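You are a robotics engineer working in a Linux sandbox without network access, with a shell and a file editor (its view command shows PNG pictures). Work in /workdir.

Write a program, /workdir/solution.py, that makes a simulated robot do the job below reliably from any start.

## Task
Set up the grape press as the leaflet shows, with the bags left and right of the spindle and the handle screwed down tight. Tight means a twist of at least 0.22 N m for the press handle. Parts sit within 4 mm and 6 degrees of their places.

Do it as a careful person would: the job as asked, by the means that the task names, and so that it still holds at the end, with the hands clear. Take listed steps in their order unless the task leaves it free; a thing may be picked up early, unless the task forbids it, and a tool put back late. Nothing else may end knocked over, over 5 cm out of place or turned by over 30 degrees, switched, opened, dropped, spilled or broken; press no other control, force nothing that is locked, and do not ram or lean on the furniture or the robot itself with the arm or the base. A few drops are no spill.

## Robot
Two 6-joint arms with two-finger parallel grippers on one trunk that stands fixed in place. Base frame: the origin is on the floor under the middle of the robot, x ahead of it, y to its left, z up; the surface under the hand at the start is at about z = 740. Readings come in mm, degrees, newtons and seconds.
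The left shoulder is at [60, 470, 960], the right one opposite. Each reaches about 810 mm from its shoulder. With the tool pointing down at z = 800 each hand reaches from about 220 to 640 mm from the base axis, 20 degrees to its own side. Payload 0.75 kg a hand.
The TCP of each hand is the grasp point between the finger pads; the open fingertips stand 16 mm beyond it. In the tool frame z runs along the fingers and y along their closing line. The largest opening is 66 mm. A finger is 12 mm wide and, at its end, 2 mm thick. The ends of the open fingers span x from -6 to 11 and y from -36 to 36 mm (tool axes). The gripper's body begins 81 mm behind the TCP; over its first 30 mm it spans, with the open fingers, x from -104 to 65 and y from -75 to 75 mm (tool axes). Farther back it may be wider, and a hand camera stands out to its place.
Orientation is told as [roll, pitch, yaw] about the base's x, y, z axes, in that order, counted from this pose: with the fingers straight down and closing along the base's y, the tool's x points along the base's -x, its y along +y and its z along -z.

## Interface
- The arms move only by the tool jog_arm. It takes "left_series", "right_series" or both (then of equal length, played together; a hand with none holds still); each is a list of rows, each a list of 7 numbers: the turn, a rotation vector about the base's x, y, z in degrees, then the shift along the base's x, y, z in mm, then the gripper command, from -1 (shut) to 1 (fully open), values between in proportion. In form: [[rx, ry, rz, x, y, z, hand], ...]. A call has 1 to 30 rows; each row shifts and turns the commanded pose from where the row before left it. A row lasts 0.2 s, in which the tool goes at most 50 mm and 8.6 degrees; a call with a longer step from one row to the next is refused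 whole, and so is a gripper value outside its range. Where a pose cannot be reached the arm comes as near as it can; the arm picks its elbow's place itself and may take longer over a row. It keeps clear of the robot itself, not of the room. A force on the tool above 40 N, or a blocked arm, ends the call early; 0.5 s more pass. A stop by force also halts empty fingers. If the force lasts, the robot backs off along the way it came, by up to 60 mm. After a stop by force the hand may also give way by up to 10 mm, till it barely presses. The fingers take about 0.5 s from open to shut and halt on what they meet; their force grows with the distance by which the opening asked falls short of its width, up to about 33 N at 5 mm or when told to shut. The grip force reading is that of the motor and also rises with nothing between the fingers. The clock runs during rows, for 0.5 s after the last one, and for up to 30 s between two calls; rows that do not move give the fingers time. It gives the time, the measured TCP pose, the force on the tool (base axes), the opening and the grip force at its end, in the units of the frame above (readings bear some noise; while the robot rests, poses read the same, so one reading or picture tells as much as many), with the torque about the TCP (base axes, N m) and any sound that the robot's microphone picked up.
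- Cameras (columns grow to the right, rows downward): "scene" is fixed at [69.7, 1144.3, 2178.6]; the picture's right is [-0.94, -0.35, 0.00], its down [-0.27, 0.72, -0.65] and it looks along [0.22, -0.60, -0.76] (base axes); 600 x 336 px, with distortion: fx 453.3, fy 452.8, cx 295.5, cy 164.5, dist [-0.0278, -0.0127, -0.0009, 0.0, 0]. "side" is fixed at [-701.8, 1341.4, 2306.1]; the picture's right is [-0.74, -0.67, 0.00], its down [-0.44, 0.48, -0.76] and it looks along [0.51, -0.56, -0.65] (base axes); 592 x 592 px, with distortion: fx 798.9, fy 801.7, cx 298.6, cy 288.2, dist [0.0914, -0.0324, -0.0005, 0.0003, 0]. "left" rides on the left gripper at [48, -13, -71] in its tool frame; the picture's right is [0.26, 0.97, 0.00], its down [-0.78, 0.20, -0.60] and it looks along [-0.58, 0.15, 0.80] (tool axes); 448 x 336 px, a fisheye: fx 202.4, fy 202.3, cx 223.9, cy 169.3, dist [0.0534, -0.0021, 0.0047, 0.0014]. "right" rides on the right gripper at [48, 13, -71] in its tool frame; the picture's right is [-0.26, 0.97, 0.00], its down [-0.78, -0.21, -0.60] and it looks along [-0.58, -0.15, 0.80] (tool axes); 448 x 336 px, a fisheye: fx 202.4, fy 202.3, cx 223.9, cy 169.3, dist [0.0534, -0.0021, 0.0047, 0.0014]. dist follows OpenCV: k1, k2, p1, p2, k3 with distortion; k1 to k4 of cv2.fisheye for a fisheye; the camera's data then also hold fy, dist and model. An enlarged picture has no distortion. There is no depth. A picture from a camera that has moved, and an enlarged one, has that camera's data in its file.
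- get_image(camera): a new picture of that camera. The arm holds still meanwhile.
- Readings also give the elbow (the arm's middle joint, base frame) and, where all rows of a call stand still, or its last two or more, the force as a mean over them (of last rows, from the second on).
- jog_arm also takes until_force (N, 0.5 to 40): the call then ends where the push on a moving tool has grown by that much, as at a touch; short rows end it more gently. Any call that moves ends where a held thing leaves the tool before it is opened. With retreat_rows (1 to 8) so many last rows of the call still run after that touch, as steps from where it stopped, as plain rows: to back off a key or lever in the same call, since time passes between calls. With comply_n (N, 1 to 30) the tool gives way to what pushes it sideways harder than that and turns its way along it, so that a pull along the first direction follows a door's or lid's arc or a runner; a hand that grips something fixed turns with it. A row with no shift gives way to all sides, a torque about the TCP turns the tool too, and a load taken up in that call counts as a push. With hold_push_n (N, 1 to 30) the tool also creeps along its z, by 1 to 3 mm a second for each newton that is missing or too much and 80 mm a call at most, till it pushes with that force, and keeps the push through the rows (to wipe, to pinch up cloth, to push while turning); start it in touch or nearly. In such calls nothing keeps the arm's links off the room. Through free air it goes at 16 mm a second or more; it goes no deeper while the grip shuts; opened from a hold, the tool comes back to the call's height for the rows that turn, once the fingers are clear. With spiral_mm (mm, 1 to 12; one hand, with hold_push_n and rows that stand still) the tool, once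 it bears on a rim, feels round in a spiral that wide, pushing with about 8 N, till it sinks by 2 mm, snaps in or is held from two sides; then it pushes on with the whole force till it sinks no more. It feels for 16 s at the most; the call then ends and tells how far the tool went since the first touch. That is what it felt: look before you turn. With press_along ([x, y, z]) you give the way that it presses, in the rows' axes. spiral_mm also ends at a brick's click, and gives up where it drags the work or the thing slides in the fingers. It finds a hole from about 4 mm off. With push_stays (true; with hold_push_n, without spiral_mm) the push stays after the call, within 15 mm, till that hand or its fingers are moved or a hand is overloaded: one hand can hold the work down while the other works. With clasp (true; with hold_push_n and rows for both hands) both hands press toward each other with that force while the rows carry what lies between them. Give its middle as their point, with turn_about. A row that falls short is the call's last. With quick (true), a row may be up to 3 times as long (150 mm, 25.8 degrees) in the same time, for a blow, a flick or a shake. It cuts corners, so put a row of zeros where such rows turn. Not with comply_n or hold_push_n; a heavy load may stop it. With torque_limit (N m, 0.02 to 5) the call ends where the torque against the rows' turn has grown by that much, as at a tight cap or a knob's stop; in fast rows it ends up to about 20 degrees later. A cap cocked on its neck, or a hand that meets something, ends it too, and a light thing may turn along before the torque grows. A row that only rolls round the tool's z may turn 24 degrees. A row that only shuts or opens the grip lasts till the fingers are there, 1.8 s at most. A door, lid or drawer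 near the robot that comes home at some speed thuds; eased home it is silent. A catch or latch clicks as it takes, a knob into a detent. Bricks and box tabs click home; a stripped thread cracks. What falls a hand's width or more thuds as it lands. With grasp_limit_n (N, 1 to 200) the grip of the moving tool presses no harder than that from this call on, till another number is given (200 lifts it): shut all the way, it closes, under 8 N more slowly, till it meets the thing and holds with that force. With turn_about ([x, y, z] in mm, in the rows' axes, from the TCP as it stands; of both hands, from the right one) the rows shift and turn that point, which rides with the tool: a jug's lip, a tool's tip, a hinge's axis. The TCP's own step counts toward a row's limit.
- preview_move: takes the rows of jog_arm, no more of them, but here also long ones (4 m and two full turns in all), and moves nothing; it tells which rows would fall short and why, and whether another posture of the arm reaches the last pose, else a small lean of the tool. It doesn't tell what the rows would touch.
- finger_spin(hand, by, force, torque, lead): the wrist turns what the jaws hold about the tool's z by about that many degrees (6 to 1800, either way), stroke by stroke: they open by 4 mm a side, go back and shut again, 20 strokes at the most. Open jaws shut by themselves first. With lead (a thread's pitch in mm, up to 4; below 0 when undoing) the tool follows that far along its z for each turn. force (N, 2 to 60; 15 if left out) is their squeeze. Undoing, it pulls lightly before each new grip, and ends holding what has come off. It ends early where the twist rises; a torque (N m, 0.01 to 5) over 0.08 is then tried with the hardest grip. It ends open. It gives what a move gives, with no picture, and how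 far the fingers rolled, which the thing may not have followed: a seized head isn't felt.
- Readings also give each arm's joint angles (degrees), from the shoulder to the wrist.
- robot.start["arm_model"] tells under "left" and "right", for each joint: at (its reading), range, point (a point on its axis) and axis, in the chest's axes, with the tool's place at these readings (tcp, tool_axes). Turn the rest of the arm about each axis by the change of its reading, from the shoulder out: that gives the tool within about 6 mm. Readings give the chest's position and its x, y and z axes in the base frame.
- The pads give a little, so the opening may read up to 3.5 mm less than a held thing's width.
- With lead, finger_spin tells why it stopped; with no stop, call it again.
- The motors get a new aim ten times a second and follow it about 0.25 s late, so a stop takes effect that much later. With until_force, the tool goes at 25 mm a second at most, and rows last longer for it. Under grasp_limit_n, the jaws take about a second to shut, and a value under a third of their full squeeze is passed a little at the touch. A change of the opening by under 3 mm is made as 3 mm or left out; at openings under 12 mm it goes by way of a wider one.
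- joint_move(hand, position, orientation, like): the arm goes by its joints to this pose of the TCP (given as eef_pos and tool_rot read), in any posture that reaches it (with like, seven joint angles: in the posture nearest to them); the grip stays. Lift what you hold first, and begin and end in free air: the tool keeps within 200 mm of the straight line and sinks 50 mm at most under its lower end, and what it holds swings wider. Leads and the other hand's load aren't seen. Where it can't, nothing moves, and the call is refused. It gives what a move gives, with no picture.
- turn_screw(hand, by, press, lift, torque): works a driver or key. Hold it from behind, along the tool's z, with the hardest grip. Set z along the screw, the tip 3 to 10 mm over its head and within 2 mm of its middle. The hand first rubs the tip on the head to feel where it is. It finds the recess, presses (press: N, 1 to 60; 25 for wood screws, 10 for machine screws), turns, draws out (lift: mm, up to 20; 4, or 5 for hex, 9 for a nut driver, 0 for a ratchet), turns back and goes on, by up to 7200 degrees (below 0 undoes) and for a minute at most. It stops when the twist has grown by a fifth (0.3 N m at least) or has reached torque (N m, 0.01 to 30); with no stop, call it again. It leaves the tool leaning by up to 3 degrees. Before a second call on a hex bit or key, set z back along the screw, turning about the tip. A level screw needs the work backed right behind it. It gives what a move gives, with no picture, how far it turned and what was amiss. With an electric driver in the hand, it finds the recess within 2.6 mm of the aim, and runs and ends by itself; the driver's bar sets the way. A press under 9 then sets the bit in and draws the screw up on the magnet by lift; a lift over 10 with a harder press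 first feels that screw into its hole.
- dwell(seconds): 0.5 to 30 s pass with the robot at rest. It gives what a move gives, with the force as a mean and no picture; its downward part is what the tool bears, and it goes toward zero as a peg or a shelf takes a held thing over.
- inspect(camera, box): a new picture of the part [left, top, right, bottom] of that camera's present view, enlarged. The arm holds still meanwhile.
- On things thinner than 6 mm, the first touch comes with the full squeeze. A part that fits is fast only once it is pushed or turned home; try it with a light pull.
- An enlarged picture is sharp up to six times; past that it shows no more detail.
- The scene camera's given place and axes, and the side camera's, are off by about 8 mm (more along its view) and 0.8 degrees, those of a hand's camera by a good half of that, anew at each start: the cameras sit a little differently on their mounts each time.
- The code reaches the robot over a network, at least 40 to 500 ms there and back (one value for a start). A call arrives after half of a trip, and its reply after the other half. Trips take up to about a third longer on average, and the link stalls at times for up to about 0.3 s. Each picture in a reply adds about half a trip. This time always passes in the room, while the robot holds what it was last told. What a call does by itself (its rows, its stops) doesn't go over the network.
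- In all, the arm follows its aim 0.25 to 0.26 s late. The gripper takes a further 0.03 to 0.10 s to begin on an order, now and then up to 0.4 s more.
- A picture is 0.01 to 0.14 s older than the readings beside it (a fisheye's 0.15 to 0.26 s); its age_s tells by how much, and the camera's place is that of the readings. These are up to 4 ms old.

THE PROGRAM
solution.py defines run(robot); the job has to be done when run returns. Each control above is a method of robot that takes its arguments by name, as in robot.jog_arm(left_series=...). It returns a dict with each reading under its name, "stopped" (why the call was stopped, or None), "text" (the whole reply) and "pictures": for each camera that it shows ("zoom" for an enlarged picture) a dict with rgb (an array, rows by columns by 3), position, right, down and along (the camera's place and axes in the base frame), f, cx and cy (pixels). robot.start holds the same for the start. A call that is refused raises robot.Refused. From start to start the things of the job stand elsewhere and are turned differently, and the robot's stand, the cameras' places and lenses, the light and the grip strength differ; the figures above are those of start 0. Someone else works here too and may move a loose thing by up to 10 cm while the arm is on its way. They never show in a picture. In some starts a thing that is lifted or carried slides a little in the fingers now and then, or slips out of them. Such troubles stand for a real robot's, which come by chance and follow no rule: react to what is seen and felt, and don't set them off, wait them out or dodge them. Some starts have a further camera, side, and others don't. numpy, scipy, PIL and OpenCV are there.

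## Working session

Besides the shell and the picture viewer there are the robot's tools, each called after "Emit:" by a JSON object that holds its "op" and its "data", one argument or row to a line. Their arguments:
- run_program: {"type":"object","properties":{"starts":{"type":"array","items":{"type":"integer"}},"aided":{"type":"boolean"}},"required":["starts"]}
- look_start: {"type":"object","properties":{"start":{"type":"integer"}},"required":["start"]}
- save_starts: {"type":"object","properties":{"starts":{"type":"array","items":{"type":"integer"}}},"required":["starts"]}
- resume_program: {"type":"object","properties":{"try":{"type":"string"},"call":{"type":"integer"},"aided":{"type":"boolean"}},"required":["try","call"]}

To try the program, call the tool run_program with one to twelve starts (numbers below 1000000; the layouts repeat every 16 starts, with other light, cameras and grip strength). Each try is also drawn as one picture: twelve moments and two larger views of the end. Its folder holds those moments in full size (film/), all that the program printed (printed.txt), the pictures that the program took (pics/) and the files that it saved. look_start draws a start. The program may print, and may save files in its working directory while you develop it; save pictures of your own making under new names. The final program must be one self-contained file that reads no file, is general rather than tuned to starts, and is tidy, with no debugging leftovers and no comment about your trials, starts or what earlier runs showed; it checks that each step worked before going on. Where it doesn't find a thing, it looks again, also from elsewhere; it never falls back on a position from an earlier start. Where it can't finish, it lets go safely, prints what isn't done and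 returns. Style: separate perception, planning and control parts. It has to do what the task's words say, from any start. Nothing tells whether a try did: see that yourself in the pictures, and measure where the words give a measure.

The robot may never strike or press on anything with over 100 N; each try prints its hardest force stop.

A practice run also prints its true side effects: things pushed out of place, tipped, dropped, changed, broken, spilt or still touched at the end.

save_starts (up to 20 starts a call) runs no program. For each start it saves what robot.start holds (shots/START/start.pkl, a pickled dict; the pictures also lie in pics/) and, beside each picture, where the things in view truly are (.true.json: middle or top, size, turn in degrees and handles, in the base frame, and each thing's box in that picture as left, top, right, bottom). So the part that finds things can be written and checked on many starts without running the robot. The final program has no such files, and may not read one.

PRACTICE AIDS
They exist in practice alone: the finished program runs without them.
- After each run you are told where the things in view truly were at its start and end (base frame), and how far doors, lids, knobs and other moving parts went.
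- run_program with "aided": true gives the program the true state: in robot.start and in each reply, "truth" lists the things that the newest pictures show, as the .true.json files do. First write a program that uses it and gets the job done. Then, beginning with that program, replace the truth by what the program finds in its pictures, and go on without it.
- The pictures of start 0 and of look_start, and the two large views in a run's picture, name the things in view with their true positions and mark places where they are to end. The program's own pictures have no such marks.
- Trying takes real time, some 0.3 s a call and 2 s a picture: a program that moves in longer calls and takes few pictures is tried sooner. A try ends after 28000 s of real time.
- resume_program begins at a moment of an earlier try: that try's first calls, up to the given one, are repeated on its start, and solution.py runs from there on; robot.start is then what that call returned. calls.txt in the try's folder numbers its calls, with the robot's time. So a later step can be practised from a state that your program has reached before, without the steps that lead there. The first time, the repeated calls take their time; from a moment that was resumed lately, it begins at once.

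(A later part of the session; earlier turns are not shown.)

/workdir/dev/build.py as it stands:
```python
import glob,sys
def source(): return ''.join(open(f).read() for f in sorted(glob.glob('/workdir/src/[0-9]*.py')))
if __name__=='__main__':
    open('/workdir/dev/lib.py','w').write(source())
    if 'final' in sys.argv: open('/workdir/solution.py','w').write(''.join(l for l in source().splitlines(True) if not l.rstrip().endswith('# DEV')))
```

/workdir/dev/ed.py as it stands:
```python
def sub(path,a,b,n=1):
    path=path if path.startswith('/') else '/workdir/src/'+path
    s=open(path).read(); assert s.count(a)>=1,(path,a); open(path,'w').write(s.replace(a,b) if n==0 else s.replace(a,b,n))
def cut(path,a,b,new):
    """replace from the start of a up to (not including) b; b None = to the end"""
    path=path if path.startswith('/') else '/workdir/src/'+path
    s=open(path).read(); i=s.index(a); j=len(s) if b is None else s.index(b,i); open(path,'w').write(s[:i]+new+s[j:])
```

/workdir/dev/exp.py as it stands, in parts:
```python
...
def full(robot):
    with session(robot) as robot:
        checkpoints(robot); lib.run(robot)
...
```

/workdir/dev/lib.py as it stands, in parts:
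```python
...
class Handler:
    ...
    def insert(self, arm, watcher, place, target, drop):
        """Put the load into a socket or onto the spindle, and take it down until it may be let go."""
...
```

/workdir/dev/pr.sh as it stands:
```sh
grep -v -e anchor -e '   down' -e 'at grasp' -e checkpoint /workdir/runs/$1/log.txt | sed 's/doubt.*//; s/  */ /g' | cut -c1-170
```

```bash
cd /workdir; cat src/75_handling.py src/77_winding.py src/80_task.py
```

```text
def raised(arm, pose, height=0.0):
    return solve_joints(arm.hand, shift(z=height) @ pose, JOINT_LOW[2])


def reachable_height(arm, pose, low, high):
    """The greatest height over a tool pose, between two, that is well within reach."""
    heights = np.linspace(low, high, 20)
    within = arm.model.room(solve_joints(arm.hand, np.array([shift(z=height) @ pose for height in heights]))) > 1
    return heights[within].max(initial=low)


def clearing_height(points, things, margin):
    """How far the points have to rise to pass over the things with a margin."""
    return max(0.0, Relief(things).depth(points, margin) + margin)


SETTLED = [0.7, 1.2, 0.7, 1, 1, 1]  # how far a load may have moved in the hand since it was last measured


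class Handler:
    """Picks parts up and sets them down."""

    def __init__(self, cell):
        self.cell = cell

    def close_up(self, arm, thing, spread):
        """Measure a standing part with the camera of the hand that is over it. Returns the correction."""
        view = arm.picture(apply(thing.pose, thing.kind.corners), border=0.2)
        view.screens = self.cell.screens(but=[thing])
        fit = best_fit(thing.kind, thing.pose, [view], spread, widenings=(1, 2))
        log('close', thing.kind.name, fit, thing.pose)  # DEV
        if fit.share < 0.5:
            raise Trouble(f"the {thing.kind.name} is not where it was")
        correction, thing.pose = np.linalg.norm(fit.pose[:3, 3] - thing.pose[:3, 3]), fit.pose
        return correction

    def grip(self, thing, option):
        """Shut a hand on a part where it lies. Returns the arm and the part's pose in its tool frame."""
        cell, arm, grasp = self.cell, self.cell.arms[option.hand], option.grasp
        twist, opening = inverse(thing.pose) @ option.part_pose, min(grasp.width + thing.kind.pick_gap, MAX_OPENING)

        def tool(height):
            return shift(z=height) @ thing.pose @ twist @ grasp.pose

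        arm.open_to(opening)
        hover = clearing_height(apply(tool(0), GRIPPER[arm.hand].points(opening)), cell.things, 12)
        cell.travel(arm, raised(arm, tool(hover + 15)), [raised(arm, tool(0))])
        self.close_up(arm, thing, [0.4, 0.4, 3, 4, 4, 1.5])
        arm.settle(tool(hover - 6), PAD, 2.0)
        if self.close_up(arm, thing, [0.4, 0.4, 2, 2, 2, 1]) > 2:
            arm.settle(tool(hover - 6), PAD, 2.0)
        arm.settle(tool(6), PAD, 1.2)
        arm.settle(tool(0), PAD, 1.2, 1.5, tries=3)
        print('   at grasp', arm.miss(tool(0), PAD).round(1))  # DEV
        arm.open_to(0)
        print('   shut', arm.opening, 'for', round(grasp.width, 1), arm.miss(tool(0), PAD).round(1))  # DEV
        askew = angle_between(twist[:3, 2], UP) > 1
        if not grasp.width - 7 < arm.opening < grasp.width + (9 if askew else 4):
            arm.open_to(opening)
            raise Trouble(f"the fingers did not shut on the {thing.kind.name}")
        held = inverse(arm.pose()) @ thing.pose @ twist
        held[1, 3] = inverse(grasp.pose)[1, 3]
        return arm, held

    def pick(self, thing, option):
        thing.lost = True
        arm, held = self.grip(thing, option)
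        self.cell.things.remove(thing)
        arm.load, arm.held_width = Thing(thing.kind, held), arm.opening
        arm.rise(30)

    def post_watcher(self, arm, poses):
        """Put the other hand's camera where it sees how the load, at the last of these poses, swivels in the fingers."""
        cell, watcher, kind = self.cell, self.cell.arms[OTHER[arm.hand]], arm.load.kind
        postures = [raised(arm, pose @ inverse(arm.load.pose)) for pose in poses]
        middle = apply(poses[-1], kind.middle)
        looks = look_postures(watcher.model, middle, [210, 280, 350], range(15, 60, 10))
        looks = np.vstack([watcher.joints(), looks[np.random.default_rng(0).permutation(len(looks))[:600]]])
        free = cell.space(watcher, postures[0]).free(looks, 30)
        for posture in postures[1:]:
            free &= cell.space(watcher, posture).apart(looks) > 30
        looks = looks[free][:60]
        if not len(looks):
            cell.park(watcher)
            return None
        own, closing = arm.model.camera(postures[-1])[:3, 3], tool_pose(arm.hand, postures[-1])[:3, 1]
        screens = cell.screens(but=cell.arms.values()) + arm_solids(arm.hand, postures[-1], arm.opening)
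        points = apply(poses[-1], kind.points)
        merits = []
        for joints in looks:
            view = watcher.blank_view(joints)
            seen = view.frames(view.project(points), 25)
            seen &= ~hidden(view.eye, points, screens + GRIPPER[watcher.hand].solids(tool_pose(watcher.hand, joints), watcher.opening), 0)
            sight = view.eye - middle
            across = np.sin(np.radians(angle_between(sight, own - middle))) * abs(unit(sight) @ closing)
            merits.append(np.sqrt(seen.mean()) * (0.15 + across) * 400 / (250 + np.linalg.norm(sight))
                          + 0.08 * np.allclose(joints, watcher.joints()))
        best = looks[np.argmax(merits)]
        if not np.allclose(best, watcher.joints()):
            cell.travel(watcher, best)
        return watcher

    def anchored_view(self, arm, points, but=()):
        """An enlarged picture whose camera pose is corrected by what that camera sees of the base."""
        cell = self.cell
        whole = arm.picture(apply(cell.base, BASE.corners), border=0.02)
        view = arm.picture(points, wait=False)
        whole.screens = view.screens = cell.screens(but=cell.loose(BASE))
        fit = fit_pose(BASE, cell.base, [whole, view], [0.15, 0.15, 0.15, 1.2, 1.2, 1.2], shift(*points.mean(0)))
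        log('anchor', arm.hand, fit, cell.base)  # DEV
        view.doubt = np.full(3, 1.2)
        if fit.share > 0.5 and fit.count > 25:
            view.pose, view.doubt = cell.base @ inverse(fit.pose) @ view.pose, np.hypot(1.5 * fit.doubt[3:], 0.25)
        view.screens = cell.screens(but=[*but, *(arm.load for arm in cell.arms.values())])
        return view

    def measure_load(self, arm, watcher, near, spread):
        """Find how the part lies in the hand, in pictures that also show the pose it is near."""
        kind = arm.load.kind
        points = np.vstack([apply(pose, kind.corners) for pose in (arm.load_pose(), near)])
        views = [self.anchored_view(eye, points) for eye in (arm, watcher) if eye]
        fit = best_fit(kind, arm.load_pose(), views, spread, arm.pose() @ shift(*PAD))
        log('held', kind.name, fit, arm.load_pose())  # DEV
        if fit.share < 0.4:
            fit = best_fit(kind, arm.load_pose(), views, [8, 14, 5, 6, 4, 6], arm.pose() @ shift(*PAD), (1, 1, 2))
        if fit.share < 0.4:
            raise Trouble(f"the {kind.name} is not seen in the hand")
        slide = inverse(arm.load_pose()) @ fit.pose
        arm.load.pose = inverse(arm.pose()) @ fit.pose
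        if angle_between(slide[:3, 2], UP) > 8 or np.linalg.norm(apply(slide, kind.middle) - kind.middle) > 11:
            raise Trouble(f"the {kind.name} has slid in the fingers")

    def peck(self, arm, mouth, deep):
        """Press the load lightly toward a pose at a mouth. Tells whether it sank that deep."""
        sunk = -1.0
        trail = [(arm.load_pose()[:3, 3] - mouth[:3, 3]).round(1)]  # DEV
        for push in (0, 3, 6, 6, 6):
            arm.glide(shift(z=-max(sunk + 2, 1)) @ mouth @ inverse(arm.load.pose), arm.load.pose[:3, 3], push=push)
            before, sunk = sunk, mouth[2, 3] - arm.load_pose()[2, 3]
            trail.append((arm.load_pose()[:3, 3] - mouth[:3, 3]).round(1))  # DEV
            if sunk > deep or (push == 6 and sunk < max(1.5, before + 0.4)):
                break
        print('   peck', 'IN ' if sunk > deep else 'out', *trail)  # DEV
        return sunk > deep

    def enter(self, arm, watcher, place, target, deep):
        """Peck at a mouth until the load has sunk into it. Returns the target, moved to where it went in."""
        search, mouth = MouthSearch(), shift(z=place.mouth) @ target
        for attempt in range(24):
            if attempt % 3 == 0:
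                self.measure_load(arm, watcher, shift(z=-10) @ mouth, SETTLED)
            aim = shift(*search.best_spot()) @ mouth
            arm.hold_load_at(shift(z=3.5) @ aim, 0.7, 2.0, tries=3)
            entered = self.peck(arm, aim, deep)
            landing = arm.load_pose()[:2, 3] - mouth[:2, 3]
            if entered:
                return shift(*landing) @ target
            search.missed_at(landing)
            arm.glide(shift(z=4.5) @ aim @ inverse(arm.load.pose), arm.load.pose[:3, 3])
        raise Trouble(f"the {place.kind.name} does not go in")

    def lower(self, arm, target, height, tolerance):
        """Take the load straight down to a height over a pose, in short steps."""
        start = arm.load_pose()[2, 3] - target[2, 3]
        for level in np.linspace(start, height, int(max(start - height, 0) / 22) + 2)[1:]:
            arm.hold_load_at(shift(z=level) @ target, tolerance, 4.0, tries=2)
            print('   down', round(level), (arm.load_pose()[:3, 3] - target[:3, 3]).round(1))  # DEV

    def approach(self, arm, place, target):
        """Take the load to just over a place's mouth. Returns the hand that watches."""
        cell, entry = self.cell, place.detour @ target
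        tool = entry @ inverse(arm.load.pose)
        points = np.vstack([apply(entry, place.kind.points), apply(tool, GRIPPER[arm.hand].points(arm.opening))])
        hover = max(clearing_height(points, cell.things, 10), place.mouth + 10)
        watcher = self.post_watcher(arm, [target, shift(z=hover + 15) @ entry, shift(z=place.mouth + 10) @ target])
        cell.travel(arm, raised(arm, tool, hover + 15))
        self.measure_load(arm, watcher, shift(z=hover - 20) @ entry, [2, 4, 2, 3, 2, 3])
        arm.hold_load_at(shift(z=reachable_height(arm, entry @ inverse(arm.load.pose), place.mouth + 10, hover)) @ entry, 1.5)
        self.lower(arm, entry, place.mouth + 7, 1.5)
        return watcher

    def insert(self, arm, watcher, place, target, drop):
        """Put the load into a socket or onto the spindle, and take it down until it may be let go."""
        guided = self.enter(arm, watcher, place, target, min(4.5, place.mouth - drop - 2))
        try:
            self.lower(arm, guided, drop + 1, 3.0)
        except Blocked:
            if arm.load_pose()[2, 3] - target[2, 3] > place.kind.most_drop + 1:
                raise

    def stand(self, arm, watcher, place, target, drop):
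        """Take the load down to a place that does not guide it."""
        if place.mouth:
            self.measure_load(arm, watcher, shift(z=place.mouth) @ target, SETTLED)
            arm.hold_load_at(shift(z=place.mouth + 7) @ target, 1.2)
            self.lower(arm, target, drop + 7, 1.2)
        self.measure_load(arm, watcher, target, SETTLED)
        arm.hold_load_at(shift(z=drop + 2) @ target, 0.9, 1.6, tries=8)

    def set_down(self, arm, place, option):
        """Take the load to a place and leave it there. Returns it as it lies."""
        target = option.part_pose
        watcher = self.approach(arm, place, target)
        (self.insert if place.snug else self.stand)(arm, watcher, place, target, option.drop)
        print('   let go at', (arm.load_pose()[:3, 3] - target[:3, 3]).round(1))  # DEV
        thing = Thing(place.kind, target)
        arm.load, thing.lost = None, True
        self.cell.things.append(thing)
        self.release(arm, thing)
        self.check(thing, filter(None, (arm, watcher)), [0.7, 0.7, 1.5, 1.5, 1.5, 1.5])
        return thing

    def release(self, arm, thing):
        """Open the hand and draw it up until the fingers are above the part."""
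        arm.open_to(arm.opening + 2 + thing.kind.release_gap)
        height = clearing_height(apply(arm.pose(), GRIPPER[arm.hand].points(arm.opening)), [thing], 10)
        arm.glide(shift(z=height) @ arm.pose(), pace=5)

    def check(self, thing, eyes, spread):
        """Measure, against the base, where a part has come to lie."""
        views = [self.anchored_view(eye, apply(thing.pose, thing.kind.corners), but=[thing]) for eye in eyes]
        fit = best_fit(thing.kind, thing.pose, views, spread)
        log('placed', thing.kind.name, fit, thing.pose)  # DEV
        if fit.share < 0.4:
            raise Trouble(f"the {thing.kind.name} is not where it was put")
        thing.pose, thing.lost = fit.pose, False

    def recover(self):
        """Get the hands up into free air after trouble, and note a load that has gone."""
        for arm in self.cell.arms.values():
            arm.take_readings(arm.robot.dwell(seconds=1.0))
            if arm.load and arm.opening < arm.held_width - 6:
                fallen = Thing(arm.load.kind, arm.load_pose())
                fallen.pose[2, 3], fallen.lost = TABLE_Z, True
                self.cell.things.append(fallen)
                arm.load = None
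            if arm.interrupted:
                arm.synchronise(35)
            arm.trim = np.zeros(6)


def log(what, name, fit, prior):  # DEV
    print('  ', what, name, 'share %.2f n %d' % (fit.share, fit.count), 'd', (fit.pose[:3, 3] - prior[:3, 3]).round(1), rotation_vector(fit.pose @ inverse(prior)).round(1), 'doubt', fit.doubt.round(1))  # DEV


class Winder:
    """Screws the handle down: half turns with a bar between the fingers, then short turns by the hub."""
    STRIDE, BACK = 7.0, 46.0  # degrees per row, and how far the fingers draw back between strokes
    TIGHT = 0.45  # N m as read, which includes up to 0.15 N m of the wrist's friction

    def __init__(self, handler, handle, seat):
        self.handler, self.cell, self.handle, self.seat = handler, handler.cell, handle, seat
        self.crank = Crank(self.cell.models, self.cell.base)
        self.arm = self.cell.arms[self.crank.hand]

    def screwed(self, angle):
        """The handle's pose after so many more degrees."""
        return shift(z=-THREAD_PITCH * angle / 360) @ self.handle.pose @ turn(2, -angle)

    def angle_left(self):
        """Degrees to go until the handle meets the washer."""
        return 360 * (self.handle.pose[2, 3] - self.seat) / THREAD_PITCH

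    def fork(self, sweep, back=0.0):
        level = self.screwed(sweep - self.crank.handle_sweep(self.handle.pose))[2, 3]
        return shift(z=0.25 * back) @ self.crank.tool(sweep, level, 0.85 * back)

    def sweeps(self, start, end):
        return np.linspace(start, end, int(abs(end - start) / self.STRIDE) + 2)[1:]

    def stroke(self, most):
        """Up to half a turn with the fork."""
        arm, crank, start = self.arm, self.crank, self.crank.handle_sweep(self.handle.pose)
        arm.settle(self.fork(start, 25), crank.FORK, 2.0, tries=2)
        arm.glide(self.fork(start), crank.FORK)
        arm.trace([self.fork(sweep) for sweep in self.sweeps(start, min(crank.LAST, start + most + 8))])
        end = crank.sweep(arm.pose())
        expected = self.screwed(end - 8 - start)
        arm.trace([self.fork(end - 6, back) for back in (0, 0, 10, 22, 34, self.BACK)]
                  + [self.fork(sweep, self.BACK) for sweep in self.sweeps(end - 6, crank.handle_sweep(expected))])
        self.handle.pose = expected
        self.handler.check(self.handle, [arm], [0.7, 0.7, 8, 1, 1, 1.2])
        print('   handle z %.1f sweep %.0f yaw %.0f' % (self.handle.pose[2, 3], crank.handle_sweep(self.handle.pose), heading(self.handle.pose[:, 0])))  # DEV

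    def run_down(self):
        """Crank until the handle is just over the washer."""
        arm, crank = self.arm, self.crank
        arm.open_to(crank.OPENING)
        later = [raised(arm, self.fork(sweep)) for sweep in self.sweeps(crank.FIRST, crank.LAST)]
        self.cell.travel(arm, raised(arm, self.fork(crank.handle_sweep(self.handle.pose), self.BACK + 10)), later)
        self.handler.check(self.handle, [arm], [0.7, 0.7, 8, 1, 1, 1.2])
        for _ in range(12):
            if self.angle_left() < 70:
                return
            self.stroke(self.angle_left() - 20)
        raise Trouble("the handle does not go down")

    def twist(self):
        """Turn the handle a little by its hub, which leaves no side force on the press. Returns the twist it took."""
        option, angle = plan_twist(self.cell.models, self.handle, self.cell.others(self.handle))
        if option is None:
            raise GiveUp("no hand can take hold of the handle's hub")
        print('twist', option.hand, round(angle_between(option.grasp.pose[:3, 2], -UP)), angle, 'call', self.arm.robot.n)  # DEV
        arm, held = self.handler.grip(self.handle, option)
        grasp, turned, twist = inverse(self.handle.pose) @ arm.pose(), 0.0, 0.0
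        while turned < angle and twist < self.TIGHT:
            turned = min(angle, turned + (8 if twist < 0.18 else 4))
            arm.trace([self.screwed(turned) @ grasp] * 3)
            twist = arm.moment[2]
            print('    turned %.0f got %.1f' % (turned, -rotation_vector(arm.pose() @ inverse(self.handle.pose @ grasp))[2]), arm.moment, arm.force, arm.miss(self.screwed(turned) @ grasp, PAD).round(1))  # DEV
            if arm.robot.truth: arm.robot.get_image(camera=arm.hand); print('      truth', [(t['centre'], t['yaw'], t.get('tilt')) for t in arm.robot.truth if 'handle' in t['name'] or 'bag' in t['name']])  # DEV
        turned = -rotation_vector(arm.pose() @ inverse(self.handle.pose @ grasp))[2]
        arm.trace([self.screwed(turned) @ grasp])
        self.handle.pose = self.screwed(turned)
        self.handler.release(arm, self.handle)
        return twist

    def tighten(self):
        """Returns the twist with which the handle ends."""
        if self.angle_left() > 70:
            self.run_down()
        for _ in range(14):
            twist = self.twist()
            if twist >= self.TIGHT:
                return twist
        raise Trouble("the handle does not get tight")


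# ======================================================================================
# The task
# ======================================================================================

class Assembly:
    """Sets the press up, step by step."""

    def __init__(self, cell):
        self.cell, self.handler = cell, Handler(cell)
        self.done = []  # the things in their places, in the leaflet's order

    def take(self, place, rests, failures):
        """Have a part in a hand for a place. Returns the arm, the place or rest to go to, and how."""
        cell = self.cell
        for arm in cell.arms.values():
            if arm.load:
                plan = failures < 3 and plan_drop_off(arm, cell.things, [place]) or plan_drop_off(arm, cell.things, rests())
                if not plan:
                    raise GiveUp(f"there is nowhere to put the {place.kind.name}")
                return (arm, *plan)
        for thing in cell.loose(place.kind):
            if thing.lost:
                cell.find_again(thing)
        carry = plan_carry(cell.models, cell.things, cell.loose(place.kind), place, rests)
        if carry is None:
            raise GiveUp(f"no hand can bring the {place.kind.name} to its place")
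        print(place.kind.name, 'call', cell.arms['left'].robot.n, carry.pick.hand, 'tilt', round(angle_between(carry.pick.grasp.pose[:3, 2], -UP)), 'w', round(carry.pick.grasp.width), 'drop', round(carry.drop_off.drop), 'cost %.1f' % carry.cost, carry.place is place)  # DEV
        self.handler.pick(carry.thing, carry.pick)
        return cell.arms[carry.pick.hand], carry.place, carry.drop_off

    def install(self, place, rests):
        """Carry a part until one is seen to sit in the place."""
        failures, troubled = 0, False
        for _ in range(12):
            try:
                if troubled:
                    self.handler.recover()
                troubled = False
                arm, destination, option = self.take(place, rests, failures)
                thing = self.handler.set_down(arm, destination, option)
                if destination is not place:
                    failures = 0
                    continue
                distance, angle = place.miss(thing.pose)
                print(f"The {place.kind.name} sits {distance:.1f} mm and {angle:.1f} degrees from its place.")
                if distance < 2.8 and angle < 4.5:
                    thing.in_place = True
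                    return thing
            except Trouble as trouble:
                print(f"Trying again: {trouble}.")
                failures, troubled = failures + 1, True
        raise GiveUp(f"the {place.kind.name} does not get into its place")

    def rests(self, kind, later=()):
        """Where a part may be put down to be taken anew: a stave in a socket that is filled later."""
        if kind is STAVE:
            staves = [thing for thing in self.cell.things if thing.kind is STAVE]
            rack = next(thing for thing in self.cell.things if thing.kind is RACK)
            slots = [place for place in later if place.kind is STAVE]
            slots += [Place(STAVE, rack.pose @ slot, RACK_TOP - RACK_FLOOR) for slot in RACK_SLOTS]
            return [slot for slot in slots if all(slot.miss(stave.pose)[0] > 15 for stave in staves)]
        return table_rests(kind, self.cell.base, self.cell.things)

    def screw_down(self, handle, washer):
        winder = Winder(self.handler, handle, washer.pose[2, 3] + WASHER.height)
        for _ in range(4):
            try:
                self.handler.recover()
                print(f"The handle is tight: it took a twist of {winder.tighten():.2f} N m.")
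                return
            except Trouble as trouble:
                print(f"Trying again: {trouble}.")
        raise GiveUp("the handle is not screwed down tight")

    def build(self):
        places = leaflet_places(self.cell.base)
        for index, place in list(enumerate(places))[len(self.done):]:
            print('==', index)  # DEV
            self.done.append(self.install(place, lambda: self.rests(place.kind, places[index + 1:])))
            CHECKPOINT(f'done{index}', self)  # DEV
        self.screw_down(self.done[-1], self.done[-2])

    def withdraw(self):
        """Put down whatever a hand still holds, and take both arms out of the way."""
        cell = self.cell
        for arm in sorted(cell.arms.values(), key=lambda arm: not arm.load):
            for attempt in range(4):
                try:
                    if attempt:
                        self.handler.recover()
                    plan = arm.load and plan_drop_off(arm, cell.things, table_rests(arm.load.kind, cell.base, cell.things))
                    if plan:
                        self.handler.set_down(arm, *plan)
                    cell.park(arm)
                    break
                except Trouble as trouble:
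                    print(f"While withdrawing: {trouble}.")


def run(robot):
    cell = Workcell(robot)
    assembly = Assembly(cell)
    try:
        cell.wake()
        cell.calibrate_arms()
        cell.survey()
        CHECKPOINT('survey', assembly)  # DEV
        assembly.build()
        print("The press is set up.")
    except (Trouble, GiveUp, robot.Refused) as reason:
        print(f"Not done: {reason}.")
    assembly.withdraw()
```

```bash
cd /workdir; bash dev/pr.sh 027_start9 | tail -60; cat dev/harness.py
```

```text
 placed handle share 0.72 n 223 d [-0. 0.1 -0.2] [ 0.1 0. -0. ] 
 placed handle share 0.73 n 221 d [-0. -0.1 0.2] [-0.1 -0. 3. ] 
 handle z 941.0 sweep -89 yaw -55
 placed handle share 0.71 n 231 d [ 0. -0.1 0.1] [-0. 0.1 1.7] 
 handle z 939.6 sweep -90 yaw 126
 placed handle share 0.72 n 231 d [-0. 0. 0.] [-0. 0. 1.8] 
 handle z 938.1 sweep -91 yaw -53
 placed handle share 0.74 n 228 d [-0.1 -0.1 0.1] [0. 0.2 1.8] 
 handle z 936.7 sweep -90 yaw 126
twist right 25 70 call 721
 close handle share 0.69 n 240 d [-0.1 1.3 -0.5] [ 0. -0. -0.2] 
 close handle share 0.70 n 232 d [ 0. -0. -0.] [-0.1 -0.1 0.9] 
 shut 33.5 for 34 [0.3 1.2 0.2]
 turned 8 got 7.3 [0.11, 0.09, 0.1] [12.3, 5.6, 1.9] [0.1 0.1 0.1]
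 truth [([510.0, -181.0, 815.0], -89.0, 0), ([511.0, -120.0, 815.0], 90.0, 0), ([510.0, -150.0, 951.0], 119.0, 0)]
 turned 16 got 15.2 [0.03, 0.11, 0.14] [10.8, 4.9, 1.6] [0.2 0.2 0.2]
 truth [([510.0, -181.0, 815.0], -89.0, 0), ([511.0, -120.0, 815.0], 90.0, 0), ([510.0, -150.0, 951.0], 111.0, 0)]
 turned 24 got 23.6 [0.09, 0.14, 0.1] [10.1, 3.7, 1.3] [0.4 0.2 0.2]
 truth [([510.0, -181.0, 815.0], -89.0, 0), ([511.0, -120.0, 815.0], 90.0, 0), ([510.0, -150.0, 951.0], 103.0, 0)]
 turned 32 got 32.0 [0.01, 0.28, 0.11] [13.1, 6.0, 1.6] [ 0.4 0.4 -0.1]
 truth [([510.0, -181.0, 815.0], -89.0, 0), ([511.0, -120.0, 815.0], 90.0, 0), ([510.0, -150.0, 951.0], 94.0, 0)]
 turned 40 got 39.4 [-0.06, 0.1, 0.07] [13.1, 7.8, 1.0] [ 0.5 0.4 -0.1]
 truth [([510.0, -181.0, 815.0], -89.0, 0), ([511.0, -120.0, 815.0], 90.0, 0), ([510.0, -150.0, 951.0], 87.0, 0)]
 turned 48 got 47.4 [-0.05, 0.11, 0.05] [12.2, 6.5, 0.4] [ 0.7 0.4 -0.1]
 truth [([510.0, -181.0, 815.0], -89.0, 0), ([511.0, -120.0, 815.0], 90.0, 0), ([510.0, -150.0, 951.0], 79.0, 0)]
 turned 56 got 56.1 [0.08, 0.22, 0.06] [9.7, 6.8, -0.3] [0.7 0.4 0.1]
 truth [([510.0, -181.0, 815.0], -89.0, 0), ([511.0, -120.0, 815.0], 90.0, 0), ([510.0, -150.0, 951.0], 70.0, 0)]
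 turned 64 got 64.0 [-0.07, 0.2, 0.04] [12.2, 8.0, 1.4] [ 0.8 0.5 -0. ]
 truth [([510.0, -181.0, 815.0], -89.0, 0), ([511.0, -120.0, 815.0], 90.0, 0), ([510.0, -150.0, 951.0], 63.0, 0)]
 turned 70 got 70.2 [0.02, 0.29, 0.01] [11.9, 7.9, 1.0] [ 0.9 0.3 -0.1]
 truth [([510.0, -181.0, 815.0], -89.0, 0), ([511.0, -120.0, 815.0], 90.0, 0), ([510.0, -150.0, 951.0], 56.0, 0)]
twist right 15 70 call 753
 close handle share 0.79 n 283 d [ 0.6 -0. 0. ] [ 0.2 -0.3 -0.3] 
 close handle share 0.77 n 275 d [ 0.1 0. -0.3] [ 0. -0.1 -0. ] 
 shut 32.1 for 34 [ 0.8 0.4 -0.8]
 turned 8 got 8.3 [0.04, 0.42, 0.03] [10.5, 6.6, 4.6] [0.1 0. 0.1]
 truth [([510.0, -181.0, 815.0], -89.0, 0), ([511.0, -120.0, 815.0], 90.0, 0), ([510.0, -150.0, 951.0], 48.0, 0)]
 turned 16 got 16.1 [0.03, 0.39, 0.03] [10.0, 5.6, 2.9] [ 0.2 -0. 0.1]
 truth [([510.0, -181.0, 815.0], -89.0, 0), ([511.0, -120.0, 815.0], 90.0, 0), ([510.0, -150.0, 951.0], 40.0, 0)]
 turned 24 got 23.9 [0.33, -0.28, 0.01] [2.4, 1.8, -4.6] [-0. -0.1 0.2]
 truth [([510.0, -181.0, 815.0], -89.0, 0), ([511.0, -120.0, 815.0], 90.0, 0), ([510.0, -150.0, 950.0], 32.0, 0)]
 turned 32 got 31.4 [0.35, -0.2, 0.13] [-5.6, -5.3, -10.1] [-0.1 0. 0.4]
 truth [([510.0, -181.0, 815.0], -89.0, 0), ([511.0, -120.0, 815.0], 90.0, 0), ([510.0, -150.0, 950.0], 25.0, 0)]
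 turned 40 got 39.4 [0.35, -0.06, 0.21] [-10.9, -8.6, 1.7] [ 0.4 -0. -0. ]
 truth [([510.0, -181.0, 815.0], -89.0, 0), ([511.0, -120.0, 815.0], 90.0, 0), ([510.0, -150.0, 950.0], 17.0, 0)]
 turned 44 got 42.7 [0.42, -0.14, 0.32] [-10.1, -9.3, 0.5] [0.2 0. 0.1]
 truth [([510.0, -181.0, 815.0], -89.0, 0), ([511.0, -120.0, 815.0], 90.0, 0), ([510.0, -150.0, 950.0], 14.0, 0)]
 turned 48 got 45.8 [0.18, 0.04, 0.4] [-10.0, -8.2, 1.1] [0.4 0. 0.1]
 truth [([510.0, -181.0, 815.0], -89.0, 0), ([511.0, -120.0, 815.0], 90.0, 0), ([510.0, -150.0, 950.0], 11.0, 0)]
 turned 52 got 49.1 [0.17, 0.02, 0.61] [-8.7, -8.1, 1.7] [ 0.9 -0.1 -0.2]
 truth [([510.0, -181.0, 815.0], -89.0, 0), ([511.0, -120.0, 815.0], 90.0, 0), ([510.0, -150.0, 950.0], 8.0, 0)]
The handle is tight: it took a twist of 0.61 N m.
wall 289 cpu 7 MB 185 {'dwell': (11, 10), 'jog_arm': (62, 229), 'inspect': (14, 16), 'get_image': (17, 28)}
"""dev only: logging robot proxy + checkpoints"""
import pickle, os, time, numpy as np
T={}; T0=time.time()
import lib
np.set_printoptions(suppress=True,linewidth=200)
class Proxy:
    def __init__(s,robot,n=0): s._r=robot; s.n=n; s.Refused=robot.Refused; s.start=robot.start; s.truth=robot.start.get('truth'); s.time=0
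    def __getattr__(s,name):
        f=getattr(s._r,name)
        def call(**k):
            s.n+=1; t=time.time(); r=f(**k); T.setdefault(name,[]).append(time.time()-t)
            if r.get('truth'): s.truth=r['truth']
            s.time=r.get('time_s',s.time)
            snd=[(k,v) for k,v in r.items() if 'sound' in k and v]
            if snd: print('   SOUND',s.n,snd)
            if r.get('stopped'): print('   STOPPED',s.n,r['stopped'])
            return r
        return call
class P(pickle.Pickler):
    def persistent_id(s,o):
        if isinstance(o,Proxy): return 'robot'
        if isinstance(o,lib.Kind): return [k for k,v in vars(lib).items() if v is o][0]
class U(pickle.Unpickler):
    def persistent_load(s,i): return s.robot if i=='robot' else getattr(lib,i)
def save(name,robot,obj):
    with open(name+'.ck','wb') as f: P(f).dump((robot.n,obj))
    print('checkpoint',name,'call',robot.n,'time',robot.time)
def load(path,robot=None):
    with open(path if path.startswith('/') else f'/workdir/runs/{path}.ck','rb') as f:
        u=U(f); u.robot=robot; n,obj=u.load()
    if robot is not None: robot.n=n
    return obj
VIEWS=[]
_pic=lib.Arm.picture
def flush(keep):
    while len(VIEWS)>keep:
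        d=VIEWS.pop(0); v=lib.View({k:x for k,x in d['view'].picture.items()},d['view'].pose,d['view'].screens); v.doubt=d['view'].doubt
        v.rgb=v.picture['rgb']=None; v.screens=[(s.corners.astype(np.float32),p) for s,p in v.screens]; d['view']=v
        with open('views.pk','ab') as f: P(f).dump(d)
def picture(s,*a,**k):
    v=_pic(s,*a,**k); VIEWS.append(dict(n=s.robot.n,hand=s.hand,readings=s.readings.copy(),opening=s.opening,view=v)); flush(6); return v
lib.Arm.picture=picture
def views(run,only=None):
    import glob,cv2
    out=[]
    with open(f'/workdir/runs/{run}/views.pk','rb') as f:
        while f.peek(1):
            u=U(f); u.robot=None; d=u.load(); v=d['view']
            if only is not None and d['n'] not in only: continue
            v.rgb=v.picture['rgb']=cv2.imread(glob.glob(f'/workdir/runs/{run}/pics/{d["n"]:03d}_*.png')[0])[:,:,::-1].copy()
            v.screens=[(lib.Solid(c),p) for c,p in v.screens]; out.append(d)
    return out
lib.Arm.interrupted=False; lib.Thing.lost=False
def dump():
    import resource
    pickle.dump(lib.LOG,open('glides.pk','wb')); flush(0)
    print('wall',round(time.time()-T0),'cpu',round(time.process_time()),'MB',resource.getrusage(0).ru_maxrss//1024,{k:(len(v),round(sum(v))) for k,v in T.items()})
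```

```bash
cd /workdir; python3 - <<'E'
import sys; sys.path.insert(0,'/workdir/dev')
from ed import *
s=open('src/77_winding.py').read()
s=''.join(l for l in s.splitlines(True) if 'arm.robot.truth' not in l)
open('src/77_winding.py','w').write(s)
E
python3 dev/build.py; cat > solution.py <<'E'
import sys
sys.path.insert(0, '/workdir/dev')
from exp import *
def run(robot): full(robot)
E
df -h /workdir | tail -1; du -sh runs
```

```text
/dev/vda        252G  3.6G   78G   5% /
2.2G	runs
```

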